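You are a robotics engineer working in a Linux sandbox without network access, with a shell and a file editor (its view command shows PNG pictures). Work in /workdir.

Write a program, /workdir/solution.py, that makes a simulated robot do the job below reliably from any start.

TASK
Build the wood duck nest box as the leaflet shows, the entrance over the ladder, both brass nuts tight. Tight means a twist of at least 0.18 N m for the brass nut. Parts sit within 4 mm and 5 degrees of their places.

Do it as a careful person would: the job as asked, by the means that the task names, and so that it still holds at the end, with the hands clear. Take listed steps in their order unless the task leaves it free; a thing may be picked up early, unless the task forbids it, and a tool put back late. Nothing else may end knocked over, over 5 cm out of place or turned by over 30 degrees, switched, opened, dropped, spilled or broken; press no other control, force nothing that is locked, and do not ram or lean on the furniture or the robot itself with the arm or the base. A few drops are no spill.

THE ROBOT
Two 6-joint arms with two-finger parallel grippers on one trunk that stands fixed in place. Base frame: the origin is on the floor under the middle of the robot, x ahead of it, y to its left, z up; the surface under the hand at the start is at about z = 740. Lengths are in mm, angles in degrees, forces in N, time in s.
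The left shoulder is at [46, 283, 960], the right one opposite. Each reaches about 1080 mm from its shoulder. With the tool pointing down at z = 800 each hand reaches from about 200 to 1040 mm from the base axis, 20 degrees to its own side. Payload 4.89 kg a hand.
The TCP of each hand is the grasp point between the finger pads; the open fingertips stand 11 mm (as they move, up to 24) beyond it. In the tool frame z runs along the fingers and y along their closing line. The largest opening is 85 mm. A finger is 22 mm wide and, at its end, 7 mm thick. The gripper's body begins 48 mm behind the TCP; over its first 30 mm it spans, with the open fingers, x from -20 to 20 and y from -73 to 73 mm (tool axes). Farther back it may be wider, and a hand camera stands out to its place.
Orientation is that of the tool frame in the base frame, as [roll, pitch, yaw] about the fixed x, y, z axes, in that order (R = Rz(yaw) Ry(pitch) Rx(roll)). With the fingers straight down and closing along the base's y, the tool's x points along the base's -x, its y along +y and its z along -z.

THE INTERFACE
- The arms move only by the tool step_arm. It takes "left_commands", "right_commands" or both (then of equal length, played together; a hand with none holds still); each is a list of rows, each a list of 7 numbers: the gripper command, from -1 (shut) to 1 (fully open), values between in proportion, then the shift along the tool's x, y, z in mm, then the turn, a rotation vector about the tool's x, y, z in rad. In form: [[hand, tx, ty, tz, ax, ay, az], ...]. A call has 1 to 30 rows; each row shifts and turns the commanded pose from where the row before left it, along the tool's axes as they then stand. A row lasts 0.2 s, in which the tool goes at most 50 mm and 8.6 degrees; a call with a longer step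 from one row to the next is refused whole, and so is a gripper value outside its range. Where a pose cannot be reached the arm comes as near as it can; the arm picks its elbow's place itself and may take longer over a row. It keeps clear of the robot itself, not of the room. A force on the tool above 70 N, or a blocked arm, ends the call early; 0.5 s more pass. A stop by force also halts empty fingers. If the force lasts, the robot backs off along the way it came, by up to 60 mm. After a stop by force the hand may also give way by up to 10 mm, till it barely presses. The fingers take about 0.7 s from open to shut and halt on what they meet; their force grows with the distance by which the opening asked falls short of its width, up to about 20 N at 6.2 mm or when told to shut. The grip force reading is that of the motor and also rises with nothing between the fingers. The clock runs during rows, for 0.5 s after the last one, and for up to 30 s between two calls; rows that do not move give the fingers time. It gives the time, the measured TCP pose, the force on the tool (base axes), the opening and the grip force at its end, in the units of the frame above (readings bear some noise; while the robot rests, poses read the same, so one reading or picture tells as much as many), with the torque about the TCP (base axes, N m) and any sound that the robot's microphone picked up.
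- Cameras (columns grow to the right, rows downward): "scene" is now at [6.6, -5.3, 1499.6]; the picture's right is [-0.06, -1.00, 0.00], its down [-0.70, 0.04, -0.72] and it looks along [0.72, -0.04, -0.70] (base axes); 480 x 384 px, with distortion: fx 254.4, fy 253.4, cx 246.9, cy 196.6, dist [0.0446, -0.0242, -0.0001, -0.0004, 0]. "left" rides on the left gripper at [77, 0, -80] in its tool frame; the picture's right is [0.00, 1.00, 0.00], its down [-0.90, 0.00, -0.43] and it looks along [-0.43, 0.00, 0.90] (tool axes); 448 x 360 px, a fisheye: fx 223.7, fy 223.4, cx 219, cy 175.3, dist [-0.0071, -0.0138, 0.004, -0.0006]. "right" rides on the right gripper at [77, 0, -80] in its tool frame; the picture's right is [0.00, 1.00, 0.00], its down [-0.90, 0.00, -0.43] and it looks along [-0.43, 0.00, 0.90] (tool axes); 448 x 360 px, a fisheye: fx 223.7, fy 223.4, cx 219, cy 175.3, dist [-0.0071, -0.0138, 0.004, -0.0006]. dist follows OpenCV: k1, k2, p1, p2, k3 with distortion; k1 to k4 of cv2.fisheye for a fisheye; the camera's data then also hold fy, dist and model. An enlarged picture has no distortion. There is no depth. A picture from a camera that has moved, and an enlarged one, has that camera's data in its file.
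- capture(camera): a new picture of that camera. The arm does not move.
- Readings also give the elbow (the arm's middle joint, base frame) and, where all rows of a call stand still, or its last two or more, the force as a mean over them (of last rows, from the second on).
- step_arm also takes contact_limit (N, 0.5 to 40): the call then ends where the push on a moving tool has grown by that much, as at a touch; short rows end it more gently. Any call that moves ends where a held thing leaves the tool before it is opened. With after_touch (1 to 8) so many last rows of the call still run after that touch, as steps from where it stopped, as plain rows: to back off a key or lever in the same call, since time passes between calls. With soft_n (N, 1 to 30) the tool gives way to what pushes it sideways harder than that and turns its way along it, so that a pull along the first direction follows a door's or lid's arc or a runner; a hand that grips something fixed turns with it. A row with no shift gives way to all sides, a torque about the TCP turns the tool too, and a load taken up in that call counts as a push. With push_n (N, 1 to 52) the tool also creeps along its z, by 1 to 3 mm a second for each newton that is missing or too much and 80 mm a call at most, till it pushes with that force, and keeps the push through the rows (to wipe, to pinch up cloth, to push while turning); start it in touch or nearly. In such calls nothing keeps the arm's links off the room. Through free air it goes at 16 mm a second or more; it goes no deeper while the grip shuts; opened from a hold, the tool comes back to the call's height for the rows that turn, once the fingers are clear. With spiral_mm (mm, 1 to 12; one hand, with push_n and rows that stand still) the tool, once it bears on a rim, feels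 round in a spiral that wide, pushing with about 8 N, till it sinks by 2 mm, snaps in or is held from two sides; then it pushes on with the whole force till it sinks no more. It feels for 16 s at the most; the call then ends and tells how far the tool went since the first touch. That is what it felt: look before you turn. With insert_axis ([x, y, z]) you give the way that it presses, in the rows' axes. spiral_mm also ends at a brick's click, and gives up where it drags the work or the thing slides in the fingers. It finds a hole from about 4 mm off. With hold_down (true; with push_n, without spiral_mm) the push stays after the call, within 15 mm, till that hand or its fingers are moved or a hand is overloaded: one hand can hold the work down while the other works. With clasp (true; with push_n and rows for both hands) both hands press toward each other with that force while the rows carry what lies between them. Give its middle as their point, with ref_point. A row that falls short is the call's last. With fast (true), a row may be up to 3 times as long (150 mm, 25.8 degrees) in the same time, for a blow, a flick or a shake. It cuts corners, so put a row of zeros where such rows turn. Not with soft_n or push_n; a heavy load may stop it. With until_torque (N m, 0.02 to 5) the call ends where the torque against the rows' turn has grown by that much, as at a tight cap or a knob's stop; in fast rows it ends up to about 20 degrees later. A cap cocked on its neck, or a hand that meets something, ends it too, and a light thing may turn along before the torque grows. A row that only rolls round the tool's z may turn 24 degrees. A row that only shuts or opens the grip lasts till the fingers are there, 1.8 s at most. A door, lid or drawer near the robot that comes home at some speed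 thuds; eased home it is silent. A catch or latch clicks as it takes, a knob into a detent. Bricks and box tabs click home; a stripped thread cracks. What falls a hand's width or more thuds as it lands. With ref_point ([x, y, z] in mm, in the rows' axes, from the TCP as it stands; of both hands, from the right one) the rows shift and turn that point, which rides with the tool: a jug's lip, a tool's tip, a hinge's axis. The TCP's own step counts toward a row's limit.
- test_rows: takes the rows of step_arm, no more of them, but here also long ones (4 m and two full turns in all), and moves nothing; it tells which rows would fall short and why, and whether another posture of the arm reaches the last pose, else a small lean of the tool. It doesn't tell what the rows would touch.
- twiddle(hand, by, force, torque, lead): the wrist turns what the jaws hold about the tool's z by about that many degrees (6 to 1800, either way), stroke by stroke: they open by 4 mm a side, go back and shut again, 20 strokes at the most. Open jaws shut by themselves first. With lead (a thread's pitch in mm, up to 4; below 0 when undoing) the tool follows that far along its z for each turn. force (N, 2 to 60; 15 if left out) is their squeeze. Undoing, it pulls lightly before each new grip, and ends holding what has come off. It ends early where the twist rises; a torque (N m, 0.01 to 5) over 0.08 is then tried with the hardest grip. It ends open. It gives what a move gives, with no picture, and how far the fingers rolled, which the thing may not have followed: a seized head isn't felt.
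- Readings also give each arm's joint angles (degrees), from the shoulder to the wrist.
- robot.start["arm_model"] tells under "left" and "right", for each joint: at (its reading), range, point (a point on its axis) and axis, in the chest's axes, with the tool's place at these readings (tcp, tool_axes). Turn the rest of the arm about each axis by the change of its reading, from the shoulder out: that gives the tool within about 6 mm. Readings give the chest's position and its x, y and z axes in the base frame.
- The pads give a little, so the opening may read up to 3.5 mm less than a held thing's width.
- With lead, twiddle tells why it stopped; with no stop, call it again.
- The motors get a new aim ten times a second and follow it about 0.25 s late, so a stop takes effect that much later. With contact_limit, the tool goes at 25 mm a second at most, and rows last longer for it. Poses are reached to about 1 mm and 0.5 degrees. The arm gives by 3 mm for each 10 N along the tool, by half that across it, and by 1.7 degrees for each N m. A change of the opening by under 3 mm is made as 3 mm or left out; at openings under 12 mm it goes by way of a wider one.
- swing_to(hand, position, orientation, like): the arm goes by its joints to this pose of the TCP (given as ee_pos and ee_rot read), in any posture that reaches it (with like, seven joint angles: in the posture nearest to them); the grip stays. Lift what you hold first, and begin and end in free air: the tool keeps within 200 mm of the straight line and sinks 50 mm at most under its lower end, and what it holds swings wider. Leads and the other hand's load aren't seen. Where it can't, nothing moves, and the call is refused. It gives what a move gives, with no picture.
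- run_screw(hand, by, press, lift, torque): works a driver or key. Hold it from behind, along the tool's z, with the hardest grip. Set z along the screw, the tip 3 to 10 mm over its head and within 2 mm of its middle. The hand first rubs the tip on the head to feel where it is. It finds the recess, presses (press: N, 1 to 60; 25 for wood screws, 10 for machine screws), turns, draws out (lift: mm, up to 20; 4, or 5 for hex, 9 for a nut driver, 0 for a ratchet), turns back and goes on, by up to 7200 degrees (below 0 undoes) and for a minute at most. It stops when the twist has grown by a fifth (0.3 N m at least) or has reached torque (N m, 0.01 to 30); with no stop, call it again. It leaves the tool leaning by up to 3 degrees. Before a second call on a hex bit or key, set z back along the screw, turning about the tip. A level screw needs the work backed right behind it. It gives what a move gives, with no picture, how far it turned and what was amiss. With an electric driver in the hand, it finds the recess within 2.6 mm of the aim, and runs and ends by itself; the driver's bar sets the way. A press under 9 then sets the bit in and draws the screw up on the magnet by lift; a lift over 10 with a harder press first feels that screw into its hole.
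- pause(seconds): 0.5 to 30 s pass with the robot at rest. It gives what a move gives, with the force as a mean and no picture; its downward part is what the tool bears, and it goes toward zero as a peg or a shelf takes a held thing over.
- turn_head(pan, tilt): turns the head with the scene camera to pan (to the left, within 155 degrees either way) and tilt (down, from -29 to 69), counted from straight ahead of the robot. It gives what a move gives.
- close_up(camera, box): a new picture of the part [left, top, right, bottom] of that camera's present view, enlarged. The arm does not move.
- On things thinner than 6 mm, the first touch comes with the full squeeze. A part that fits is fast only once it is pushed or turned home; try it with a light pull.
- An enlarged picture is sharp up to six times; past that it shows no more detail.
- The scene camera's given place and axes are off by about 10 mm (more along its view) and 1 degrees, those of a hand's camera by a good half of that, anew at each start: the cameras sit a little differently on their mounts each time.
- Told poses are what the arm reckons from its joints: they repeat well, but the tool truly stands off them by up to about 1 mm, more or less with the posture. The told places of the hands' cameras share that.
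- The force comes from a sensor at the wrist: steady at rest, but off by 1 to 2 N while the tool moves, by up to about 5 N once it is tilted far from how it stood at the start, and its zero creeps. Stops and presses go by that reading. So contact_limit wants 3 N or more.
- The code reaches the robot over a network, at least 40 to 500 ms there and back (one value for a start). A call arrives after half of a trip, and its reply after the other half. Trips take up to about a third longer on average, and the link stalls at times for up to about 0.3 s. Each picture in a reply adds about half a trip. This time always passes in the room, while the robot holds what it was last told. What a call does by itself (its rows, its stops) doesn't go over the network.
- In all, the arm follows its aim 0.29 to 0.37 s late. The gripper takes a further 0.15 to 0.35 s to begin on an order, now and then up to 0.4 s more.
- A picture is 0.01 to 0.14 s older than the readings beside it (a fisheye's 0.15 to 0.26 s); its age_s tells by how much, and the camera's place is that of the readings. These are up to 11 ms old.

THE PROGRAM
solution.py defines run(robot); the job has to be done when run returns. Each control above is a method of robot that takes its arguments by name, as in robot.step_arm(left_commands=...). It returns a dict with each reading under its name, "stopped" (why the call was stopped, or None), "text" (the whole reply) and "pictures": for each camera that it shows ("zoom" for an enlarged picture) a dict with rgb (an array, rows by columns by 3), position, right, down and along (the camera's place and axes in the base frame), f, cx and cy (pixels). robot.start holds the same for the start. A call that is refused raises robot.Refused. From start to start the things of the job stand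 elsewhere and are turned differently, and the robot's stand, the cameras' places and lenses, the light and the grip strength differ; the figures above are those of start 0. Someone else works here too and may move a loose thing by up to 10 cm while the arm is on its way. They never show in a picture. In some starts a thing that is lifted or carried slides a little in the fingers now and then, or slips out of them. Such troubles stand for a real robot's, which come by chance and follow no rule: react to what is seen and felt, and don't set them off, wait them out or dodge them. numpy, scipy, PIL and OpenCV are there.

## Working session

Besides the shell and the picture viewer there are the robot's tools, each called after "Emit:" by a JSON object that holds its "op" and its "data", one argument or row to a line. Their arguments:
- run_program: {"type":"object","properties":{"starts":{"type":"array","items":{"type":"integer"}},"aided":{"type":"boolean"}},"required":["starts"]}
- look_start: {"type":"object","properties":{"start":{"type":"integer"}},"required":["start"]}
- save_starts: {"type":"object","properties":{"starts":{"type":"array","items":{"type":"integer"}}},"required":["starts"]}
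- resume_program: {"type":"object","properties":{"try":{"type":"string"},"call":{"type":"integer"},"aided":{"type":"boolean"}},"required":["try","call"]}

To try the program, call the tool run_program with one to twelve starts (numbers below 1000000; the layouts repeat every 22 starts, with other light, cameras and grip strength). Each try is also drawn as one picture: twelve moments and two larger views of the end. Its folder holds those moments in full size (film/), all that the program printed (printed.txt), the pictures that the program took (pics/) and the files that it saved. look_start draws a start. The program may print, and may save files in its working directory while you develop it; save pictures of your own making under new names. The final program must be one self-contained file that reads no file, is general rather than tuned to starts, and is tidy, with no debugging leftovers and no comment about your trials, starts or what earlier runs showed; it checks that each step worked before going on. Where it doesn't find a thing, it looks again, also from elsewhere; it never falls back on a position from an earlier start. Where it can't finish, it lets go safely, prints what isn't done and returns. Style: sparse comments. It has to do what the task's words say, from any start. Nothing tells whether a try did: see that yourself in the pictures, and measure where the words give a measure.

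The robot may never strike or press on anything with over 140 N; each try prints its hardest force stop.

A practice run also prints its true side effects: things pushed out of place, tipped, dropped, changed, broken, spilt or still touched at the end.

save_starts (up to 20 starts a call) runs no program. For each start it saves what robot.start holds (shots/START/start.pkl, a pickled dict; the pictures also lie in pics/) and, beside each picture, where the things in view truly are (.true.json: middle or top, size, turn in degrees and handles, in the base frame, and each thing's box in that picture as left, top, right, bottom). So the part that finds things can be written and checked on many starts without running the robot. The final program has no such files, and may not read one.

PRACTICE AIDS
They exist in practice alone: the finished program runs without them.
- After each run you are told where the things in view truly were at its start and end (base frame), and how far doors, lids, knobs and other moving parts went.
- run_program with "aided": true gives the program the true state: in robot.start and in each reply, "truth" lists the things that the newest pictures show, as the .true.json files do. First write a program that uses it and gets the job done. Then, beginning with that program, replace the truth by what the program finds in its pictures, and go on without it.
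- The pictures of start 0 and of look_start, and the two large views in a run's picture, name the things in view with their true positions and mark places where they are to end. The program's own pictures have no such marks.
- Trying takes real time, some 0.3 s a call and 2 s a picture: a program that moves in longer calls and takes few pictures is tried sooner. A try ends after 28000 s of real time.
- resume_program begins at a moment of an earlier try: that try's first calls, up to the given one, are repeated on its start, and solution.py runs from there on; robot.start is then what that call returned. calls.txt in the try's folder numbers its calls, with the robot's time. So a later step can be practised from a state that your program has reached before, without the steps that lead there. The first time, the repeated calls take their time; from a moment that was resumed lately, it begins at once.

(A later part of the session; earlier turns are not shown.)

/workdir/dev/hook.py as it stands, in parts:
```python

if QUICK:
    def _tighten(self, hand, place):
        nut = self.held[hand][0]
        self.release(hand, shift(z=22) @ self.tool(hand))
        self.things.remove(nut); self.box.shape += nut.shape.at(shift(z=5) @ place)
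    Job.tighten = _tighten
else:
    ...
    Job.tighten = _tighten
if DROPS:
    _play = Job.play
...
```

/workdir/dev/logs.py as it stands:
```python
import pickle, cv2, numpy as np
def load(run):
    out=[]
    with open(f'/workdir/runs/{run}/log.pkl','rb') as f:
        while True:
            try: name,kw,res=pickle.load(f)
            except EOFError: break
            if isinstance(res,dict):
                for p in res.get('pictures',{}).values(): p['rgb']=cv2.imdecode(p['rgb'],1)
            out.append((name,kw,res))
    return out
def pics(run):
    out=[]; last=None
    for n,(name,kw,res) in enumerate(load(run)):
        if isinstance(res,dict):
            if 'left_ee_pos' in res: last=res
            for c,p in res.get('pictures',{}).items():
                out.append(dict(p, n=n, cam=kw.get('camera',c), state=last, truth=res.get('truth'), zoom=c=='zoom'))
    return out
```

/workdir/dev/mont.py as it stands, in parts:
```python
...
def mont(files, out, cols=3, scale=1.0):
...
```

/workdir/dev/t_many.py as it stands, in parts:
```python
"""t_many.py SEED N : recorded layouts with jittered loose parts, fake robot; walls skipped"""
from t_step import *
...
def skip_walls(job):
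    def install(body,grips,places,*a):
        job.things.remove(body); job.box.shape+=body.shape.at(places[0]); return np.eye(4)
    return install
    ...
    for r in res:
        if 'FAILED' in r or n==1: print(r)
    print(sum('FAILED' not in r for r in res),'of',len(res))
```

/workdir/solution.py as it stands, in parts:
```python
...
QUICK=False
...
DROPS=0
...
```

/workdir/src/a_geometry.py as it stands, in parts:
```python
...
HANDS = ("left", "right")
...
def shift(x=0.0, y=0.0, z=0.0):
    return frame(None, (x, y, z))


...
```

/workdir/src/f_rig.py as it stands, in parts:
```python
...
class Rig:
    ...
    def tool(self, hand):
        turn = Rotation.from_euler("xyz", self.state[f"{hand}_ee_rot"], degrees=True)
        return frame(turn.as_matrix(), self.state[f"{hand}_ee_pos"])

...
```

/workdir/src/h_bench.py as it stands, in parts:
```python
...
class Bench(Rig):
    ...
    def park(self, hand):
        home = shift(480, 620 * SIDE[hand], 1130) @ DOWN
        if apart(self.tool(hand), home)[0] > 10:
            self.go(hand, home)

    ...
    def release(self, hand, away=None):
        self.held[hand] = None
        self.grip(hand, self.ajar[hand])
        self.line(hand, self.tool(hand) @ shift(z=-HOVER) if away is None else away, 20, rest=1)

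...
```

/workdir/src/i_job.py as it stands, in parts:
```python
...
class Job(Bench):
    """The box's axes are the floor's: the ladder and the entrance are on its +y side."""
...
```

```bash
cd /workdir; cat src/c_vision.py src/d_finding.py
```

```text
# ---------------------------------------------------------------- pictures and model fitting

FRAME = np.array([p for p in itertools.product(np.linspace(-1, 1, 5), repeat=3) if np.isin(p, (-1, 1)).sum() > 1])


def first_hit(origins, rays, bodies, slack=0.7):
    """At which multiple of its length each ray first meets one of the bodies."""
    out = np.full(len(rays), np.inf)
    for body in bodies:
        for pose, half in zip(body.pose @ body.shape.poses, body.shape.halves - slack):
            start, ray = (origins - pose[:3, 3]) @ pose[:3, :3], rays @ pose[:3, :3]
            ray = 1 / np.where(np.abs(ray) < 1e-6, 1e-6, ray)
            a, b = (-half - start) * ray, (half - start) * ray
            enter, leave = np.minimum(a, b).max(1), np.maximum(a, b).min(1)
            out = np.where((enter < leave) & (leave > 0), np.minimum(enter, out), out)
    return out


def pick(image, uv, mode=cv2.INTER_LINEAR):
    """The image's values at a table of pixels; 0 outside it."""
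    uv = uv.astype(np.float32)
    return cv2.remap(image, uv[..., 0], uv[..., 1], mode)


class Camera:
    """pose is the error of the camera's mount, grey the table's colour as it sees it."""

    def __init__(self, name):
        self.name, self.pose, self.grey = name, np.eye(4), None
        self.spread = [10, 10, 12, 1, 1, 1] if name == "scene" else [4, 4, 5, 0.5, 0.5, 0.5]


class View:
    def __init__(self, picture, camera, gap=85.0):
        self.camera, self.rgb = camera, picture["rgb"]
        self.model = picture.get("model", "pinhole")
        self.dist = picture.get("dist")
        self.focal = np.array([picture["f"], picture.get("fy", picture["f"])])
        self.centre = np.array([picture["cx"], picture["cy"]])
        axes = np.array([picture["right"], picture["down"], picture["along"]]).T
        self.told = frame(Rotation.from_matrix(axes).as_matrix(), picture["position"])
        self.tool = self.told @ inv(CAMERA)
        self.own = [] if camera.name == "scene" else [Body("gripper", fingers_shape(gap), self.tool)]

    @property
    def pose(self):
        return self.told @ self.camera.pose

    def pixels(self, P):
        k = self.dist
        if self.model == "fisheye":
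            r = np.maximum(np.hypot(P[..., 0], P[..., 1]), 1e-6)
            t = np.arctan2(r, P[..., 2])
            u = t * t
            scale = t * (1 + u * (k[0] + u * (k[1] + u * (k[2] + u * k[3])))) / r
            return self.centre + self.focal * P[..., :2] * np.where(t < 1.4, scale, 1e3)[..., None]
        xy = P[..., :2] / np.maximum(P[..., 2:], 1e-3)
        if self.model == "radial":
            u = np.minimum((xy ** 2).sum(-1, keepdims=True), 2.0)
            x, y = xy[..., :1], xy[..., 1:]
            xy = xy * (1 + u * (k[0] + u * (k[1] + u * k[4]))) + np.concatenate(
                [2 * k[2] * x * y + k[3] * (u + 2 * x * x), k[2] * (u + 2 * y * y) + 2 * k[3] * x * y], -1)
        return self.centre + self.focal * xy

    def project(self, P):
        return self.pixels(apply(inv(self.pose), P))

    def inside(self, uv, margin=3):
        h, w = self.rgb.shape[:2]
        ok = (uv >= margin).all(-1) & (uv[..., 0] < w - margin) & (uv[..., 1] < h - margin)
        if self.model == "fisheye":
            ok &= np.linalg.norm(uv - self.centre, axis=-1) < 216 - margin
        return ok

    def hidden(self, P, bodies):
        """Which points have one of the bodies between them and the camera."""
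        return first_hit(self.pose[:3, 3], P - self.pose[:3, 3], list(bodies) + self.own) < 1

    def covered(self, uv, bodies):
        """Which pixels lie on or right beside one of the bodies."""
        mask = np.zeros(self.rgb.shape[:2], np.uint8)
        for body in list(bodies) + self.own:
            for pose, half in zip(inv(self.pose) @ body.pose @ body.shape.poses, body.shape.halves):
                P = apply(pose, FRAME * half)
                P = P[P[:, 2] > np.maximum(5, 0.22 * np.hypot(P[:, 0], P[:, 1]))]
                if len(P) > 2:
                    cv2.fillConvexPoly(mask, cv2.convexHull(np.round(self.pixels(P)).astype(np.int32)), 1)
        return pick(cv2.dilate(mask, np.ones((3, 3))), uv, cv2.INTER_NEAREST) > 0

    def tones(self):
        return cv2.GaussianBlur(np.log(self.rgb.astype(np.float32) + 25), (0, 0), 0.7)

    def slopes(self):
        """For each pixel the tensor (xx, xy, yy) of its colour's slope, of size 1 at a clear edge."""
        gx, gy = (cv2.Sobel(self.tones, cv2.CV_32F, k, 1 - k, scale=0.25) for k in (1, 0))
        tensor = np.stack([(gx * gx).sum(2), (gx * gy).sum(2), (gy * gy).sum(2)], -1)
        size = np.sqrt(tensor[..., 0] + tensor[..., 2]) + 1e-6
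        return tensor * (np.clip((size - 0.04) / 0.25, 0, 1) / size ** 2)[..., None]

    def sample(self, uv):
        uv = uv.astype(np.float32)
        return cv2.remap(self.tones, uv[..., 0], uv[..., 1], cv2.INTER_LINEAR, borderMode=cv2.BORDER_REPLICATE)


def edge_points(view, body, others, spacing=6.0):
    """Points on the body's edges that the view should show, with the edges' directions (body axes)."""
    edges = body.shape.edges
    size = np.linalg.norm(edges[:, 1] - edges[:, 0], axis=1)
    fine = np.maximum(1, np.round(size / 1.2)).astype(int)
    which = np.repeat(np.arange(len(edges)), fine)
    part = (np.arange(len(which)) - np.repeat(np.cumsum(fine) - fine, fine) + 0.5) / fine[which]
    step = (edges[:, 1] - edges[:, 0])[which]
    P = edges[which, 0] + part[:, None] * step
    uv = view.project(apply(body.pose, P))
    run = np.linalg.norm(view.project(apply(body.pose, P + step / fine[which, None])) - uv, axis=1)
    run = np.where(view.inside(uv, 5), np.minimum(run, spacing), 0)
    clear = (np.minimum(part, 1 - part) * size[which] > 1.2) | (size[which] < 6.5)
    keep = (np.diff(np.floor(np.cumsum(run) / spacing), prepend=0) > 0) & clear
    P, step = P[keep], step[keep]
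    seen = ~view.hidden(apply(body.pose, P), [body] + [b for b in others if b is not body])
    return P[seen], unit(step[seen])


def edge_geometry(view, pose, P, D):
    """Pixels, image normals and the gradient of the offset along the normal (camera axes)."""
    M = inv(view.pose) @ pose
    Q = apply(M, P)
    uv = view.pixels(Q)
    J = np.stack([(view.pixels(Q + 0.1 * e) - uv) * 10 for e in np.eye(3)], -1)
    along = unit(np.einsum("nij,nj->ni", J, D @ M[:3, :3].T))
    normal = np.c_[-along[:, 1], along[:, 0]]
    return M, Q, uv, normal, np.einsum("ni,nij->nj", normal, J)


def edge_search(view, uv, normal, reach):
    """Offset (pixels) and strength of the likeliest colour step along each normal."""
    n = int(min(reach.max(), 45)) + 2
    s = np.arange(-n, n + 1.0)
    line = uv[:, None] + s[:, None] * normal[:, None]
    along = np.c_[normal[:, 1], -normal[:, 0]][:, None]
    tones = sum(view.sample(line + k * along) for k in (-2, 0, 2)) / 3
    slope = np.linalg.norm(tones[:, 2:] - tones[:, :-2], axis=2)
    left, mid, right = slope[:, :-2], slope[:, 1:-1], slope[:, 2:]
    s = s[2:-2]
    worth = np.sqrt(np.minimum(mid, 0.5)) * np.exp(-(s / reach[:, None]) ** 2)
    worth *= (mid >= left) & (mid > right) & (np.abs(s) <= reach[:, None])
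    rows, best = np.arange(len(uv)), worth.argmax(1)
    left, mid, right = left[rows, best], mid[rows, best], right[rows, best]
    offset = s[best] + np.clip(0.5 * (right - left) / np.maximum(2 * mid - left - right, 1e-6), -0.5, 0.5)
    return offset, np.where(worth[rows, best] > 0, mid, 0)


def fit(views, loose, others=(), reach=6.0):
    """Moves bodies (and camera mounts) till their edges lie on those in the views.

    loose maps each body or camera to its six prior spreads (mm, degrees; own axes).
    Returns for each body the share of its edge points that were found, and their number.
    """
    keys, first = list(loose), [k.pose for k in loose]
    spread = np.maximum(np.concatenate(list(loose.values())), 1e-4)
    bodies = [k for k in keys if isinstance(k, Body)]
    everything = bodies + [b for b in others if b not in bodies]
    moved = np.zeros(len(spread))
    reaches = [reach * 0.6 ** k for k in range(9) if reach * 0.6 ** k > 1.2] + [1.0, 1.0]
    for turn, span in enumerate(reaches):
        if turn in (0, len(reaches) - 2):
            points = [(v, b, *edge_points(v, b, everything)) for v in views for b in bodies]
            points = [p for p in points if len(p[2])]
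        matches = []
        for view, body, P, D in points:
            _, _, uv, normal, slope = edge_geometry(view, body.pose, P, D)
            window = np.maximum(span * np.linalg.norm(slope, axis=1), 2.5)
            offset, strength = edge_search(view, uv, normal, window)
            matches.append((uv + offset[:, None] * normal, np.clip((strength - 0.03) / 0.12, 0, 1), window))
        for softness in (0.5, 0.35, 0.25):
            H, b = np.diag(spread ** -2.0), -moved / spread ** 2
            found = {body: [0, 0] for body in bodies}
            for (view, body, P, D), (target, trust, window) in zip(points, matches):
                M, Q, uv, normal, slope = edge_geometry(view, body.pose, P, D)
                error = ((target - uv) * normal).sum(1)
                weight = trust / (1 + (error / (softness * window)) ** 2) ** 2 / (0.6 * window) ** 2
                own = slope @ M[:3, :3]
                J = np.zeros((len(P), len(spread)))
                k = 6 * keys.index(body)
                J[:, k:k + 6] = np.c_[own, np.radians(np.cross(P, own))]
                if view.camera in loose:
                    k = 6 * keys.index(view.camera)
                    J[:, k:k + 6] = -np.c_[slope, np.radians(np.cross(Q, slope))]
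                H += J.T @ (J * weight[:, None])
                b += J.T @ (weight * error)
                close = np.abs(error) < np.maximum(1.2, 0.6 * np.linalg.norm(slope, axis=1))
                found[body][0] += int((close & (trust > 0.25)).sum())
                found[body][1] += len(P)
            moved += np.linalg.solve(H, b)
            for k, key in enumerate(keys):
                key.pose = first[k] @ twist(moved[6 * k:6 * k + 6])
    return {body: (hits / max(count, 1), count) for body, (hits, count) in found.items()}


def steps(extent, step):
    n = int(extent / step + 0.5)
    return np.arange(-n, n + 1) * step


def across(normals):
    """Weights for a slope tensor that reward a slope along the normal and punish one across it."""
    x, y = normals[..., 0], normals[..., 1]
    return np.stack([1.3 * x * x - 0.3, 2.6 * x * y, 1.3 * y * y - 0.3], -1)


def sweep(view, body, others=(), **ranges):
    """Moves the body to the best of a grid of poses (x, y, z, roll, pitch, yaw; own axes)."""
    P, D = edge_points(view, body, others)
    if len(P) < 8:
        return 0.0
    P, D = P[::len(P) // 300 + 1], D[::len(P) // 300 + 1]
    x, y, z, roll, pitch, yaw = (ranges.get(k, [0.0]) for k in ("x", "y", "z", "roll", "pitch", "yaw"))
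    moves = np.array(list(itertools.product(x, y, z)), float)
    grain = max([np.diff(v)[0] for v in (x, y, z) if len(v) > 1], default=1.0)
    slope = edge_geometry(view, body.pose, P, D)[4]
    blur = max(0.8, 0.45 * grain * np.median(np.linalg.norm(slope, axis=1)))
    tensor = cv2.GaussianBlur(view.slopes, (0, 0), blur)
    best, start = -1.0, body.pose
    for turn in itertools.product(roll, pitch, yaw):
        turned = twist(np.r_[0, 0, 0, turn])
        form = across(edge_geometry(view, start @ turned, P, D)[3])
        for chunk in np.array_split(moves, len(moves) // 400 + 1):
            uv = view.project(apply(start, apply(turned, P) + chunk[:, None]))
            score = (pick(tensor, uv) * form).sum(2).mean(1)
            if score.max() > best:
                best, body.pose = score.max(), start @ shift(*chunk[score.argmax()]) @ turned
    return float(best)


def match(view, body):
    """The share of the body's edges that the view shows at best near its pose, and the pose where it does."""
    best = 0.0, body.pose
    for extent, depth, turn in ((39, 7, 0), (84, 28, 0), (84, 35, 2)):
        trial = body.at(body.pose)
        sweep(view, trial, x=steps(extent, 3), y=steps(extent, 3), z=steps(depth, 7), yaw=steps(turn, 2))
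        sweep(view, trial, x=steps(4.5, 1.5), y=steps(3, 1.5), z=steps(6, 3), yaw=steps(2.4, 0.8))
        share = fit([view], {trial: [5, 5, 5, 1, 1, 1]}, reach=3.5)[trial][0]
        best = max(best, (share, trial.pose), key=lambda option: option[0])
        if share > 0.85:
            break
    return best


def calibrate(views, body, spread):
    """Finds the body in the views of one camera, and from the differences the camera's mount; tells if it could."""
    camera, start = views[0].camera, body.pose
    matches = [(view, *match(view, body)) for view in views]
    seen = [(view, inv(view.pose) @ pose) for view, share, pose in matches if share > 0.78]
    if len(seen) < 2:
        return False
    prior = np.maximum(np.r_[spread, camera.spread], 1e-3)

    def misfit(v):
        errors = [untwist(inv(start @ twist(v[:6])) @ view.told @ twist(v[6:]) @ local) for view, local in seen]
        return np.r_[(np.array(errors) / [1, 1, 1, 0.4, 0.4, 0.2]).ravel(), v / prior]

    v = least_squares(misfit, np.zeros(12), x_scale=prior).x
    body.pose, camera.pose = start @ twist(v[:6]), twist(v[6:])
    return fit([view for view, _ in seen], {body: spread, camera: camera.spread}, reach=2.5)[body][0] > 0.72


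# ---------------------------------------------------------------- finding things by their colour

# Ranges of red over green, green over blue and brightness (logarithms), counted from the table's.
COLOURS = {
    "table": ((-0.06, 0.07), (-0.06, 0.09), (-1.2, 0.18)),
    "paper": ((-0.12, 0.02), (-0.14, 0.05), (0.15, 2.0)),
    "cedar": ((0.21, 0.8), (0.2, 1.3), (-2.0, 0.45)),
    "green": ((-0.45, -0.07), (0.1, 0.7), (-2.0, 0.2)),
    "pale": ((-0.08, 0.2), (0.07, 0.42), (-0.05, 2.0)),
    "brass": ((-0.08, 0.28), (0.38, 1.8), (-0.6, 0.7)),
}
CELL, LEAFLET = 3.0, 440.0


def hues(view, uv):
    t = view.sample(uv)
    return np.stack([t[..., 0] - t[..., 1], t[..., 1] - t[..., 2], t[..., 1]], -1)


def coloured(view, uv, colour):
    low, high = np.array(COLOURS[colour]).T
    c = hues(view, uv) - view.camera.grey
    return ((c > low) & (c < high)).all(-1)


def grid(area, z, cell=CELL):
    x, y = np.meshgrid(np.arange(area[0], area[1], cell), np.arange(area[2], area[3], cell))
    return np.stack([x, y, np.full_like(x, z)], -1)


def learn_grey(views, area):
    """The commonest dull colour on the table is the table's."""
    seen = []
    for view in views:
        uv = view.project(grid(area, TABLE, 8.0))
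        seen.append(hues(view, uv)[view.inside(uv)])
    c = np.concatenate(seen)
    c = c[(np.abs(c[:, :2] - 0.09) < 0.2).all(1) & (c[:, 2] > 4.3)]
    tries = c[::len(c) // 60 + 1]
    grey = max(tries, key=lambda g: (np.abs(c - g) < (0.03, 0.03, 0.15)).all(1).sum())
    views[0].camera.grey = np.median(c[(np.abs(c - grey) < (0.05, 0.05, 0.3)).all(1)], axis=0)


def chart(views, P, colour, others):
    """For a grid of points: 1 where the colour shows, -1 where another does, 0 where nothing is seen."""
    total, count = np.zeros(P.shape[:2]), np.zeros(P.shape[:2])
    for view in views:
        uv = view.project(P)
        seen = view.inside(uv) & ~view.covered(uv, others)
        total += seen * np.where(coloured(view, uv, colour), 1, -1)
        count += seen
    return (total / np.maximum(count, 1)).astype(np.float32)


def blobs(views, area, kind, others, count=3):
    """The likeliest poses on the table for a flat thing of that kind, with their scores."""
    a, b = kind.half
    margin = math.hypot(a, b) + 15
    P = grid(np.add(area, (-margin, margin, -margin, margin)), TABLE + kind.level)
    image = chart(views, P, kind.colour, others)
    x, y = np.meshgrid(*[steps(margin, CELL)] * 2)
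    yaws = [0.0] if kind.period == 0 else np.arange(0, 90 if a == b else 180, 5.0)
    scores = []
    for yaw in yaws:
        c, s = math.cos(math.radians(yaw)), math.sin(math.radians(yaw))
        out = np.maximum(np.abs(c * x + s * y) - a, np.abs(c * y - s * x) - b) if kind.period else np.hypot(x, y) - a
        core, ring = out < -1, (out > 3) & (out < 14)
        scores.append(cv2.filter2D(image, -1, (core / core.sum() - ring / ring.sum()).astype(np.float32) / 2))
    score, which = np.max(scores, 0), np.argmax(scores, 0)
    score[(P[..., 0] < area[0]) | (P[..., 0] > area[1]) | (P[..., 1] < area[2]) | (P[..., 1] > area[3])] = 0
    found = []
    while len(found) < count and score.max() > 0.2:
        at = np.unravel_index(score.argmax(), score.shape)
        found.append((flat(*P[at][:2], TABLE, yaws[which[at]]), float(score[at])))
        score[np.linalg.norm(P - P[at], axis=-1) < 1.6 * b] = 0
    return found


LYING = [8, 8, 0, 0, 0, 4]


def settle(views, body, others, extent, turn):
    """Fits a body that lies flat near its present pose; gives the share of its edges found and their number."""
    view = max(views, key=lambda v: len(edge_points(v, body, others)[0]))
    if extent > 3:
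        sweep(view, body, others, x=steps(extent, 2), y=steps(extent, 2), yaw=steps(turn, 1.5))
    return fit(views, {body: np.multiply(LYING, [1, 1, 1, 1, 1, turn > 0])}, others, reach=3.5)[body]


def borne_out(views, body, others):
    """Whether a fair part of the body is seen to hide the table, and it cuts into nothing else."""
    a, b = body.kind.half
    P = apply(body.pose, grid((-0.7 * a, 0.71 * a, -0.7 * b, 0.71 * b), body.kind.level, 0.2 * b))
    bare = chart(views, P, "table", others)
    solids = Boxes.join([Boxes.of(other.shape, other.pose) for other in others])
    return ((bare < 0).mean() > max(0.25, 2 * (bare > 0).mean())
            and Boxes.of(body.shape, body.pose[None]).distance(solids)[0] > -3)


def guesses(kind):
    """The turns that leave the outline alike but not the thing."""
    return range(0, kind.period or 1, 90 if kind.half[0] == kind.half[1] else 180)


def find(views, area, kind, others):
    """The body of that kind that is best borne out by colour and edges, or None."""
    best, merit = None, 0.0
    candidates = blobs(views, area, kind, others)
    for pose, score in candidates:
        if score < 0.7 * candidates[0][1]:
            break
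        for turn in guesses(kind):
            body = Body.of(kind, pose @ rot("z", turn))
            share, count = settle(views, body, others, kind.half[1] / 8 + 5, 4.5 * (kind.period > 0))
            if share > 0.55 and count > 12 and share + score > merit and borne_out(views, body, others):
                best, merit = body, share + score
    return best


def longest_run(values):
    """Start and end of the stretch with the greatest sum."""
    total = np.r_[0, np.cumsum(values)]
    end = int((total - np.minimum.accumulate(total)).argmax())
    return int(total[:end + 1].argmin()), end - 1


def find_table(views, area, others):
    """The table top's bounds: near, far, right, left."""
    P = grid(area, TABLE)
    image = chart(views, P, "table", others)
    right, left = longest_run(image[:, image.shape[1] // 3:2 * image.shape[1] // 3].sum(1))
    near, far = longest_run(image[right:left + 1].sum(0))
    return P[0, near, 0], P[0, far, 0], P[right, 0, 1], P[left, 0, 1]


def find_leaflet(views, area, others):
    """A block behind the leaflet's lower edge, or None."""
    P = grid(area, TABLE)
    paper = (chart(views, P, "paper", others) > 0).astype(np.uint8)
    paper = cv2.morphologyEx(cv2.morphologyEx(paper, cv2.MORPH_CLOSE, np.ones((5, 5))), cv2.MORPH_OPEN, np.ones((5, 5)))
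    outlines = cv2.findContours(paper, cv2.RETR_EXTERNAL, cv2.CHAIN_APPROX_SIMPLE)[0]
    outline = max(outlines, key=cv2.contourArea, default=None)
    if outline is None or cv2.contourArea(outline) * CELL ** 2 < 5000:
        return None
    hull = cv2.approxPolyDP(cv2.convexHull(outline), 2.5, True)[:, 0]
    corners = P[hull[:, 1], hull[:, 0]]
    a, b = max(zip(corners, np.roll(corners, 1, axis=0)), key=lambda e: e[1][1] - e[0][1])
    pose = flat(*a, math.degrees(math.atan2(a[0] - b[0], b[1] - a[1])))
    Q = apply(inv(pose), P[outline[:, 0, 1], outline[:, 0, 0]])
    ends = Q[Q[:, 0] < 50, 1]
    unseen = max(6, LEAFLET - np.ptp(ends))
    return Body("leaflet", cuboid((-6, ends.min() - unseen, 0), (200, ends.max() + unseen, 330)), pose)
```

```bash
cd /workdir; cat src/d_seek.py; cat dev/t_step.py dev/t_plan.py dev/t_fall.py dev/digest.sh dev/build.sh
```

```text
# ---------------------------------------------------------------- finding a part in any attitude

class Seeker:
    """Scores many poses of a body at once against the colour and the edges that nothing else accounts for."""

    def __init__(self, views, body, others, table):
        self.views, self.body, self.others, self.random = views, body, others, np.random.default_rng(0)
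        self.centre, self.size = body.centre, np.ptp(body.shape.edges, axis=(0, 1)) / 2
        self.solids, self.ground = (Boxes.join([Boxes.of(b.shape, b.pose) for b in others + [table] if b.name != but])
                                    for but in ("rack", "leaflet"))
        self.sample_shape()
        self.maps = [self.evidence(view, table) for view in views]

    def sample_shape(self, count=120):
        """Points on the faces and edges, and the area or length that each shows toward all sides."""
        shape, random = self.body.shape, self.random
        areas = 8 * shape.halves.prod(1, keepdims=True) / shape.halves
        box, axis = np.divmod(random.choice(areas.size, count, p=areas.ravel() / areas.sum()), 3)
        normals = np.eye(3)[axis] * (-1.0) ** np.arange(count)[:, None]
        P = np.where(normals == 0, random.uniform(-1, 1, (count, 3)), normals) * shape.halves[box]
        self.faces = (shape.poses[box, :3, :3] @ P[..., None])[..., 0] + shape.poses[box, :3, 3]
        normals = (shape.poses[box, :3, :3] @ normals[..., None])[..., 0]
        runs = shape.edges[:, 1] - shape.edges[:, 0]
        total = np.r_[0, np.cumsum(np.linalg.norm(runs, axis=1))]
        at = np.interp((np.arange(count) + 0.5) / count * total[-1], total, np.arange(len(total)))
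        self.edges = shape.edges[at.astype(int), 0] + (at % 1)[:, None] * runs[at.astype(int)]
        self.along = unit(runs[at.astype(int)])
        k = np.arange(200) + 0.5
        z = 1 - k / 100
        self.sides = np.c_[np.sqrt(1 - z * z) * np.cos(2.4 * k), np.sqrt(1 - z * z) * np.sin(2.4 * k), z]
        P = np.tile(np.r_[self.faces, self.edges], (len(k), 1))
        free = first_hit(P, np.repeat(self.sides, 2 * count, axis=0), [self.body.at(np.eye(4))]) == np.inf
        free = free.reshape(len(k), 2, count)
        area, length = np.maximum(self.sides @ normals.T, 0) * free[:, 0], free[:, 1] * 1.0
        self.area, self.length = area / area.sum(1).mean(), length / length.sum(1).mean()

    def evidence(self, view, table):
        """Images of the depth of the known things, of the gain for covering a pixel and of the stray edges."""
        h, w = view.rgb.shape[:2]
        uv = np.stack(np.meshgrid(np.arange(w), np.arange(h)), -1)
        coarse = uv[1::3, 1::3].reshape(-1, 2)
        rays = np.c_[(coarse - view.centre) / view.focal, np.ones(len(coarse))] @ view.pose[:3, :3].T

        def depth(bodies):
            hits = np.minimum(first_hit(view.pose[:3, 3], rays, bodies, 0), 9999).reshape(uv[1::3, 1::3].shape[:2])
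            return cv2.resize(hits.astype(np.float32), (w, h), interpolation=cv2.INTER_NEAREST)

        alike = [b for b in self.others if b.kind and (b.kind.colour == self.body.kind.colour or b.kind is FLOOR)]
        new = ~view.covered(uv, alike) & (depth([table]) < 9999)
        gain = np.where(coloured(view, uv, self.body.kind.colour), new * 1.0, -1.0).astype(np.float32)
        stray = np.ones((h, w), np.uint8)
        for other in self.others:
            if len(other.shape.edges):
                for point in view.project(apply(other.pose, edge_points(view, other, self.others, 2.0)[0])):
                    cv2.circle(stray, np.round(point).astype(int).tolist(), 2, 0, -1)
        return depth(self.others + view.own), gain, view.slopes * stray[..., None]

    def blur(self, pixels):
        self.blurred = [(cv2.dilate(depth, np.ones((3, 3))), cv2.GaussianBlur(gain, (0, 0), pixels),
                         cv2.GaussianBlur(slopes, (0, 0), pixels) * pixels ** 0.5) for depth, gain, slopes in self.maps]

    def shown(self, view, depth, Q):
        uv = view.pixels(Q)
        return uv, pick(depth, uv, cv2.INTER_NEAREST) > Q[..., 2] - 4

    def score(self, poses, edges=1.5):
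        total = np.zeros(len(poses))
        for view, (depth, gain, slopes) in zip(self.views, self.blurred):
            for k in range(0, len(poses), 1000):
                M = inv(view.pose) @ poses[k:k + 1000]
                turn, place = M[:, :3, :3].transpose(0, 2, 1), M[:, None, :3, 3]
                side = (-(turn @ (self.centre @ turn + place[:, 0])[..., None])[..., 0] @ self.sides.T).argmax(1)
                uv, shown = self.shown(view, depth, self.faces @ turn + place)
                total[k:k + 1000] += (pick(gain, uv) * shown * self.area[side]).sum(1)
                if edges:
                    Q = self.edges @ turn + place
                    uv, shown = self.shown(view, depth, Q)
                    run = unit(view.pixels(Q + self.along @ turn) - uv)
                    found = (pick(slopes, uv) * across(run[..., ::-1] * (1, -1))).sum(2)
                    total[k:k + 1000] += edges * ((found - 0.12) * shown * self.length[side]).sum(1)
        return total / len(self.views)

    def sunk(self, poses):
        """How deep the body would stick in the other things."""
        return np.maximum(-Boxes.of(self.body.shape, poses).distance(self.solids), 0)

    def rests(self, pose):
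        return self.sunk(pose[None])[0] < 11 and Boxes.of(self.body.shape, pose[None]).distance(self.ground)[0] < 6

    def scatter(self, spot, count=24000):
        """Poses all round the spot, most where the views show the colour."""
        P = spot * (1, 1, 0) + self.random.uniform((-260, -260, TABLE), (260, 260, TABLE + 460), (400, 1000, 3))
        odds = np.exp(-(P[..., 2] - TABLE) / 150)
        for view, (depth, gain, _) in zip(self.views, self.blurred):
            uv, shown = self.shown(view, depth, apply(inv(view.pose), P))
            odds *= np.where(shown, np.exp(2 * pick(gain, uv)), 0.3)
        poses = np.tile(np.eye(4), (count, 1, 1))
        poses[:, :3, :3] = Rotation.from_quat(self.random.normal(size=(count, 4))).as_matrix()
        poses[:, :3, 3] = self.random.choice(P.reshape(-1, 3), count, p=odds.ravel() / odds.sum())
        return poses @ shift(*-self.centre)

    def climb(self, poses, step, tries):
        """Replaces each pose by the best of some near it."""
        arms = np.sqrt((self.size ** 2).sum() - self.size ** 2)
        spread = np.r_[1, 1, 1, np.degrees(1.3 / arms)] * step * min(1, self.size.max() / 40)
        moves = self.random.normal(size=(tries, 6)) * spread * self.random.uniform(0.15, 1, (tries, 1))
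        moves[0] = 0
        near = poses[:, None] @ (shift(*self.centre) @ twists(moves) @ shift(*-self.centre))
        scores = self.score(near.reshape(-1, 4, 4)).reshape(len(poses), tries)
        return near[np.arange(len(poses)), scores.argmax(1)], scores.max(1)

    def distinct(self, poses, scores, count):
        """The best poses, leaving out those that fill much the same space as a better one."""
        poses = poses[np.argsort(-scores)]
        R = poses[:, :3, :3]
        marks = np.c_[R @ self.centre + poses[:, :3, 3], (R * self.size @ R.transpose(0, 2, 1)).reshape(-1, 9)]
        twins = cKDTree(marks).query_pairs(self.size.max() / 12, output_type="ndarray")
        return np.delete(poses, twins[:, 1], axis=0)[:count]

    def candidates(self, spot):
        self.blur(6)
        poses = self.scatter(spot)
        poses = self.distinct(poses, self.score(poses, 0), 240)
        for step, pixels, keep in ((24, 6, 120), (16, 4, 60), (10, 3, 30), (6, 2, 12), (3, 1.2, 4)):
            self.blur(pixels)
            for _ in range(3):
                poses, scores = self.climb(poses, step, 4000 // len(poses))
            poses = self.distinct(poses, scores - np.maximum(self.sunk(poses) - step / 2, 0) / 50, keep)
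        flips = [shift(*self.centre) @ rot(axis, 180) @ shift(*-self.centre) for axis in "xy"]
        return list(poses) + [pose @ flip for pose in poses[:2] for flip in flips if not self.body.kind.middle]


ADRIFT = [5, 5, 5, 3, 3, 3]


def seek(views, body, others, area, spot):
    """Moves the body to the pose near the spot, in any attitude, that the views bear out; tells if there is one."""
    near, far, right, left = area
    table = Body("table", cuboid((near, right, -60), (far, left, 0)), shift(z=TABLE))
    seeker, lying = Seeker(views, body, others, table), find(views, area, body.kind, others)
    best, merit = None, 0.08
    for pose in [body.pose] + ([lying.pose] if lying else []) + seeker.candidates(spot):
        trial = body.at(pose)
        share, count = fit(views, {trial: ADRIFT}, others, reach=6)[trial]
        trial.face_up()
        if trial.pose[2, 2] > math.cos(7 / body.kind.half[0]) and abs(trial.pose[2, 3] - TABLE) < 4.5:
            trial.pose = levelled(trial.pose @ shift(*body.centre), TABLE)
            share, count = fit(views, {trial: LYING}, others, reach=3)[trial]
        score = seeker.score(trial.pose[None])[0] * share
        if share > 0.58 and count > 20 and score > merit and seeker.rests(trial.pose):
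            best, merit = trial.pose, score
    if best is not None:
        body.pose = best
    return best is not None
"""t_step.py RUN STEP [LAST]: plays on from a checkpoint with the fake robot"""
from t_plan import *
import fitlog
def resume(run,k):
    first,n,job=fitlog.loads(open(f'/workdir/runs/{run}/check{k}.bin','rb').read())
    R=Fake(); R.state=dict(job.state); job.__class__=T; job.robot=R; R.job=job; job.log=[]; job.pics=0; job.f={'y0':job.lane[1,3]}
    return job
def play(job,first,last=99):
    for k,(name,step) in enumerate(job.steps()):
        if first<=k<last:
            try: step()
            except Failed as e: return f'FAILED {name}: {e}'
    return 'OK'
def top(job,path='v/a.png',extra=()):
    im=np.full((700,1000,3),235,np.uint8); f=lambda P:np.round(np.stack([500-(P[...,1]-job.lane[1,3])*.72,(1400-P[...,0])*.72],-1)).astype(np.int32)
    for b in job.things+list(extra):
        for M,h in zip(b.pose@b.shape.poses,b.shape.halves):
            cv2.polylines(im,[cv2.convexHull(f(apply(M,FRAME*h)))],True,(60,60,60),1)
    a=job.area; cv2.rectangle(im,f(np.array([a[0],a[2]])),f(np.array([a[1],a[3]])),(200,0,0))
    return im
def _search(s,b,around): raise GiveUp('search')
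T.search=_search
if __name__=='__main__':
    job=resume(sys.argv[1],int(sys.argv[2])); t=time.time()
    print(play(job,int(sys.argv[2]),int((sys.argv+[99])[3])),round(time.time()-t),'s',' | '.join(job.log))
    cv2.imwrite('v/a.png',top(job))
from lib import *
import traceback
st=pickle.load(open('../shots/0/start.pkl','rb'))
F=pickle.load(open('found.pkl','rb'))
K={k.name:k for k in (FLOOR,ROOF,BATTEN,LADDER,NUT)}
V='-v' in sys.argv
def fit(views,loose,*a,**k): return {b:(1,500) for b in loose}
import lib; lib.fit=fit
class Fake:
    Refused=RuntimeError
    def __init__(s):
        s.start=st; s.state={k:v for k,v in st.items() if k not in('pictures','arm_model')}; s.state['stopped']=None; s.t=0; s.n=0; s.width=0; s.low=99
    def step_arm(s,**kw):
        for h in HANDS:
            rows=kw.get(h+'_commands')
            if rows is None: continue
            assert 1<=len(rows)<=30
            M=frame(Rotation.from_euler('xyz',s.state[h+'_ee_rot'],degrees=True).as_matrix(),s.state[h+'_ee_pos'])
            for r in rows:
                assert np.linalg.norm(r[1:4])<=50 and np.degrees(np.linalg.norm(r[4:]))<=8.6,r
                M=M@frame(Rotation.from_rotvec(r[4:]).as_matrix(),r[1:4])
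                s.t+=max(.2,np.linalg.norm(r[1:4])/25*('contact_limit' in kw))
                s.low=min(s.low,s.job.arms[h].joints(M)[1])
            s.state=dict(s.state); s.state[h+'_ee_pos']=list(M[:3,3]); s.state[h+'_ee_rot']=list(Rotation.from_matrix(M[:3,:3]).as_euler('xyz',degrees=True))
            s.state[h+'_finger_gap']=(rows[-1][0]+1)*42.5 or s.width
        s.t+=.9; s.n+=1
        return s.state
class T(Job):
    def survey(s):
        f=s.f; y0=f['y0']; s.lane=shift(740,y0,740); s.area=(567,1345,y0-650,y0+655)
        for h in HANDS:
            r=s.racks[h]=Body('rack',RACK,s.lane@shift(y=SIDE[h]*335))
            r.boards=[Body.of(kd,r.pose@slot(SIDE[h],k)) for k,kd in enumerate([ENTRANCE if h=='left' else BOARD]+[BOARD]*5+[TOP_BOARD])]
            s.things+=[r]+r.boards
        s.things+=[Body(n,K[n].shape,p.copy(),K[n]) for n,p in f['things']]
        if len(s.parts(NUT))<2: s.things.append(Body('nut',NUT.shape,shift(620,y0-160,740),NUT))
        s.things.append(Body('leaflet',Shape((),*f['leaflet'][1:]),f['leaflet'][0]))
    def confirm(s,h,b): s.robot.t+=.4; s.pics+=1
    def measure(s,h): s.robot.t+=.4; s.pics+=1
    def sight(s,v): return s.box.pose
    def look(s,*a): return None
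    def seat(s,h,goal,entry,spiral):
        s.line(h,shift(z=entry+6)@goal@s.held[h][1],10); s.line(h,goal@s.held[h][1],10); return True
    def route(s,hand,start,goal,gap,load,ob):
        r=super().route(hand,start,goal,gap,load,ob)
        if r is None:
            P=np.array([start,goal]); print('  NOROUTE',hand,P[:,:3,3].round(),P[:,:3,2].round(2).tolist(),s.arms[hand].joints(P),s.clearance(hand,P,gap,ob,load),load and load[0].name,
              {b.name:s.clearance(hand,P,gap,Boxes.of(b.shape,b.pose),load).round() for b in s.things if s.clearance(hand,P,gap,Boxes.of(b.shape,b.pose),load).min()<20})
        return r
    def slideway(s,goal):
        p=super().slideway(goal)
        if p is not None: s.log.append('way%d c%.0f'%(len(p),Boxes.of(solid(125,125,0,74),p[2:]).distance(s.obstacles([s.box,s.table])).min()))
        return p
    def tighten(s,h,place):
        s.release(h,shift(z=22)@s.tool(h))
    def plumb(s):
        grips = PLUMB_GRIPS
        hand, _, grip, _ = s.plan(s.box, grips, [s.box.pose]); s.call_up(hand); s.go(hand, shift(z=HOVER) @ s.box.pose @ grip, grips.opening); s.log.append('plumb %s %s'%(hand,grip[:3,[0,2]].T.round(1).tolist()))
    def draw(s,b,*a):
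        super().draw(b,*a); s.log.append('DRAW->%.0f,%.0f'%tuple(b.pose[:2,3]))
    def take(s,b,p):
        g=p.grips
        s.robot.width=g.width
        z=(b.pose@p.grip)[:3,2]; goal=p.goal if p.goal.ndim==2 else p.goal[-1]
        ob=s.obstacles([b,s.table]); Q=goal@p.grip
        tilt=np.degrees(np.arccos(np.clip(-z[2],-1,1)))
        s.log.append('%s:%s x%.0f t%.0f r%.0f/%.0f c%.0f/%.0f%s'%(b.name[:3],p.hand[0],p.grip[0,3],tilt,s.arms[p.hand].joints(b.pose@p.grip)[1],s.arms[p.hand].joints(shift(z=70)@Q)[1],
            *s.clearance(p.hand,np.array([b.pose@p.grip,Q]),g.opening,ob), '' if goal[2,3]>752 and goal[2,2]>-.5 else '->%.0f,%.0f,%.0f'%(goal[0,3],goal[1,3]-s.f['y0'],yaw_of(goal))))
        super().take(b,p)
def sim(run,f):
    R=Fake(); J=T(R); R.job=J; J.f=f; J.log=[]; J.pics=0; t=time.time(); slow=[]
    try:
        for name,step in J.steps():
            t1=time.time(); step()
            if '-s' in sys.argv and 'within' in name: break
            if time.time()-t1>8: slow.append((name,round(time.time()-t1)))
        res='OK'
    except Failed as e: res=f'FAILED {name}: {e}'
    print(run,'y0',round(f['y0']),res,'sim %.0f s, %d calls, %d pics, cpu %.0f, low %.1f'%(R.t,R.n,J.pics,time.time()-t,R.low),slow)
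    print('    '+' | '.join(l for l in J.log if V or not l.startswith(('wal','ent','top'))),flush=True)
if __name__=='__main__':
    sel=[a for a in sys.argv[1:] if a[0]!='-']
    for run,f in F.items():
        if not sel or run.split('start')[1] in sel: sim(run,f)
from t_plan import *
import copy
rng=np.random.default_rng(int(sys.argv[1]))
def fallen(J,b):
    ob=J.obstacles([b,J.table]); c=np.array([0,0,55 if b.kind is not TOP_BOARD else 27])
    for _ in range(200):
        mode=rng.choice(['flat','flat','lean'])
        p=b.pose[:3,3]+(rng.normal(-10,35),rng.normal(0,70)-np.sign(b.pose[1,3]-J.lane[1,3])*30,0)
        if rng.random()<.25: p=p+(rng.uniform(100,200),0,0)
        R=rot('z',rng.normal(0,15))@rot('x',rng.choice([-1,1])*(90 if mode=='flat' else rng.uniform(30,80)))
        P=np.array([shift(p[0],p[1],z)@R@shift(*-c) for z in np.arange(1100,740,-1.)])
        bx=Boxes.of(b.shape,P); d=np.minimum(bx.distance(ob),(bx.centre-bx.extent())[...,2].min(1)-TABLE+.5)
        k=np.argmax(d<.5)-1 if (d<.5).any() else -1
        M=P[k]; z=apply(M,c)[2]
        if z>830 or apply(M,c)[0]<600: continue
        if mode=='lean':
            # must touch something high as well
            if Boxes.of(b.shape,(shift(y=np.sign(M[1,2])*12)@M)[None]).distance(ob)[0]>0 or z<790: continue
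        return mode,M
    return 'same',b.pose
for run,f in list(F.items())[int(sys.argv[1])::2][:int(sys.argv[2])]:
    R=Fake(); J=T(R); R.job=J; J.f=f; J.log=[]; J.pics=0
    inst=J.install
    def install(body,*a,**k):
        if 'board' in body.name and rng.random()<.6:
            keep=body.pose; mode,body.pose=fallen(J,body); body.face_up(); J.log=[]; t=time.time()
            d='%s %s %s y%.0f'%(body.name,mode,(apply(body.pose,(0,0,55))-J.lane[:3,3]).round(),yaw_of(body.pose))
            try: r=inst(body,*a,**k); print(run,len(J.things),d,'OK %.0fs'%(time.time()-t),J.log,flush=True); return r
            except Failed as e:
                print(run,len(J.things),d,'FAIL %.0fs'%(time.time()-t),e,J.log,flush=True); body.pose=keep; J.held=dict.fromkeys(HANDS)
        return inst(body,*a,**k)
    J.install=install
    J.persist=lambda b,a:a()
    for name,step in J.steps():
        if 'roof' in name: break
        step()
#!/bin/bash
# digest.sh BATCH : troubles and recoveries
for r in /workdir/runs/$1_*; do echo "# $(basename $r)"; grep -a -E 'trying again|SEEK|FAILED|ALL DONE|LETTING|SOUND|Traceback|Error|TAB_|END_|STUD_|seat False|set down at .* \[.* (0\.[0-8].|-[01]\...)\]$|may show' $r/printed.txt | grep -v 'out of reach\|SOUND' | sed -e 's/| clock.*//' -e 's/spot \[[^]]*\] //' -e 's/ x \[[^]]*\]//' -e 's/ grip \[.*off/ off/' -e 's/: trying again//' | uniq -f1 | cut -c1-150 | head -${2:-14}; done
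#!/bin/bash
# usage: build.sh [extra files...]  -> /workdir/solution.py
cd /workdir; cat src/[a-y]_*.py "$@" > solution.py; python -c "import ast;ast.parse(open('solution.py').read())"; wc -l solution.py
```

```bash
cd /workdir/dev; python - <<'E'
import re
s=open('t_many.py').read()
s=s.replace("""        job.things.remove(body); job.box.shape""","""        for h in HANDS: job.park(h)
        job.things.remove(body); job.box.shape""")
s=s.replace("if 'FAILED' in r or n==1: print(r)","if 'FAILED' in r or n==1: print(r[:260].replace('\\n',' '))")
open('t_many.py','w').write(s)
s=open('hook.py').read()
i=s.index('if DROPS:')
s='''
if QUICK:
    def _tighten(self, hand, grip):
        self.release(hand, shift(z=22) @ self.tool(hand))
    Job.tighten = _tighten
'''+s[i:]
open('hook.py','w').write(s)
E
grep -a twiddle ../runs/018_start46/printed.txt | cut -c1-420 | head -4
python - <<'E'
import pickle
f=open('/workdir/runs/018_start46/log.pkl','rb')
while True:
    try: n,k,o=pickle.load(f)
    except EOFError: break
    if n=='twiddle': print(k,{a:b for a,b in o.items() if a in('stopped','fingers rolled','right_finger_gap','left_finger_gap')},[a for a in o if 'left' not in a and 'right' not in a])
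E
time timeout 570 python t_many.py 1 2
```

```text
 321    twiddle right {'by': 1800, 'lead': 1, 'torque': 0.3} [679.0 -33.4 1196.4] F [0.2 0.1 0.0] gap 42.4 -> None | clock: 899.3 left_ee_pos: [478.7, 618.9, 1127.8] left_ee_rot: [-179.7, 0.2, -179.9] left_wrist_force: [0.3, -0.4, -0.9] left_mean force: [0.22, -0.34, -0.91] left_wrist_torque: [0.04, 0.03, -0.02] left_finger_gap: 38.4 left_grasp_force: 0.0 left_joint angles: 
 322    twiddle right {'by': 1800, 'lead': 1, 'torque': 0.3} [678.7 -32.3 1194.0] F [0.5 0.4 0.1] gap 40.7 -> None | clock: 965.8 left_ee_pos: [478.7, 618.9, 1127.8] left_ee_rot: [-179.7, 0.2, -179.9] left_wrist_force: [-0.3, -0.5, -0.7] left_mean force: [-0.22, -0.56, -0.84] left_wrist_torque: [0.06, -0.05, -0.03] left_finger_gap: 38.4 left_grasp_force: 0.0 left_joint angle
 323    twiddle right {'by': 1800, 'lead': 1, 'torque': 0.3} [679.0 -32.4 1193.6] F [0.7 -0.0 0.2] gap 39.9 -> the twist at the wrist rose to the torque asked for | clock: 1014.2 left_ee_pos: [478.7, 618.9, 1127.8] left_ee_rot: [-179.7, 0.2, -179.9] left_wrist_force: [0.5, -0.7, -0.7] left_mean force: [0.35, -0.64, -0.72] left_wrist_torque: [0.1, 0.07, -0.02] left_finger_gap: 38.4 left_grasp_force: 0.0 left_joint ang
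 342    twiddle left {'by': 1800, 'lead': 1, 'torque': 0.3} [681.4 161.6 1197.1] F [0.0 -0.7 -0.7] gap 41.2 -> None | clock: 1121.1 left_ee_pos: [681.4, 161.6, 1197.1] left_ee_rot: [179.8, 0.1, 14.9] left_wrist_force: [-0.2, -0.9, -1.0] left_mean force: [0.0, -0.68, -0.69] left_wrist_torque: [0.11, -0.04, -0.01] left_finger_gap: 41.2 left_grasp_force: 0.0 left_joint angles: [
{'hand': 'right', 'by': 1800, 'lead': 1, 'torque': 0.3} {'stopped': None, 'left_finger_gap': 38.4, 'right_finger_gap': 42.4, 'fingers rolled': 920.0} ['stopped', 'text', 'clock', 'chest position', 'chest axes', 'head pan, tilt', 'fingers rolled', 'strokes', 'truth', 'pictures']
{'hand': 'right', 'by': 1800, 'lead': 1, 'torque': 0.3} {'stopped': None, 'left_finger_gap': 38.4, 'right_finger_gap': 40.7, 'fingers rolled': 900.0} ['stopped', 'text', 'clock', 'chest position', 'chest axes', 'head pan, tilt', 'fingers rolled', 'strokes', 'truth', 'pictures']
{'hand': 'right', 'by': 1800, 'lead': 1, 'torque': 0.3} {'stopped': 'the twist at the wrist rose to the torque asked for', 'left_finger_gap': 38.4, 'right_finger_gap': 39.9, 'fingers rolled': 314.0} ['stopped', 'text', 'clock', 'chest position', 'chest axes', 'head pan, tilt', 'fingers rolled', 'strokes', 'truth', 'pictures']
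{'hand': 'left', 'by': 1800, 'lead': 1, 'torque': 0.3} {'stopped': None, 'left_finger_gap': 41.2, 'right_finger_gap': 46.0, 'fingers rolled': 930.0} ['stopped', 'text', 'clock', 'chest position', 'chest axes', 'head pan, tilt', 'fingers rolled', 'strokes', 'truth', 'pictures']
{'hand': 'left', 'by': 1800, 'lead': 1, 'torque': 0.3} {'stopped': None, 'left_finger_gap': 41.2, 'right_finger_gap': 46.0, 'fingers rolled': 900.0} ['stopped', 'text', 'clock', 'chest position', 'chest axes', 'head pan, tilt', 'fingers rolled', 'strokes', 'truth', 'pictures']
{'hand': 'left', 'by': 1800, 'lead': 1, 'torque': 0.3} {'stopped': 'the twist at the wrist rose to the torque asked for', 'left_finger_gap': 41.2, 'right_finger_gap': 46.0, 'fingers rolled': 328.0} ['stopped', 'text', 'clock', 'chest position', 'chest axes', 'head pan, tilt', 'fingers rolled', 'strokes', 'truth', 'pictures']
1 lay2 FAILED a roof half: the roof half is out of reach: trying again search 5s roo:l
2 lay1 FAILED the ladder:  2.51] None {'wall board': array([40.,  3.])} no clear way for the right arm: trying again search 2s 
2 lay4 FAILED a roof half: the roof half is out of reach: trying again search 5s roo:l
2 lay7 FAILED a roof half: the roof half is out of reach: trying again search 4s 
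2 lay17 FAILED a roof half: the roof half is out of reach: trying again search 4s roo:l
31 of 36
real	1m46.655s
user	3m23.115s
sys	0m1.153s
```

```bash
cd /workdir/dev; python - <<'E'
from lib import *
mont(['v/f1_2.png','v/f2_4.png','v/f2_7.png','v/f2_17.png'],'v/a.png',2,0.8)
E
```

```text
(no output)
```

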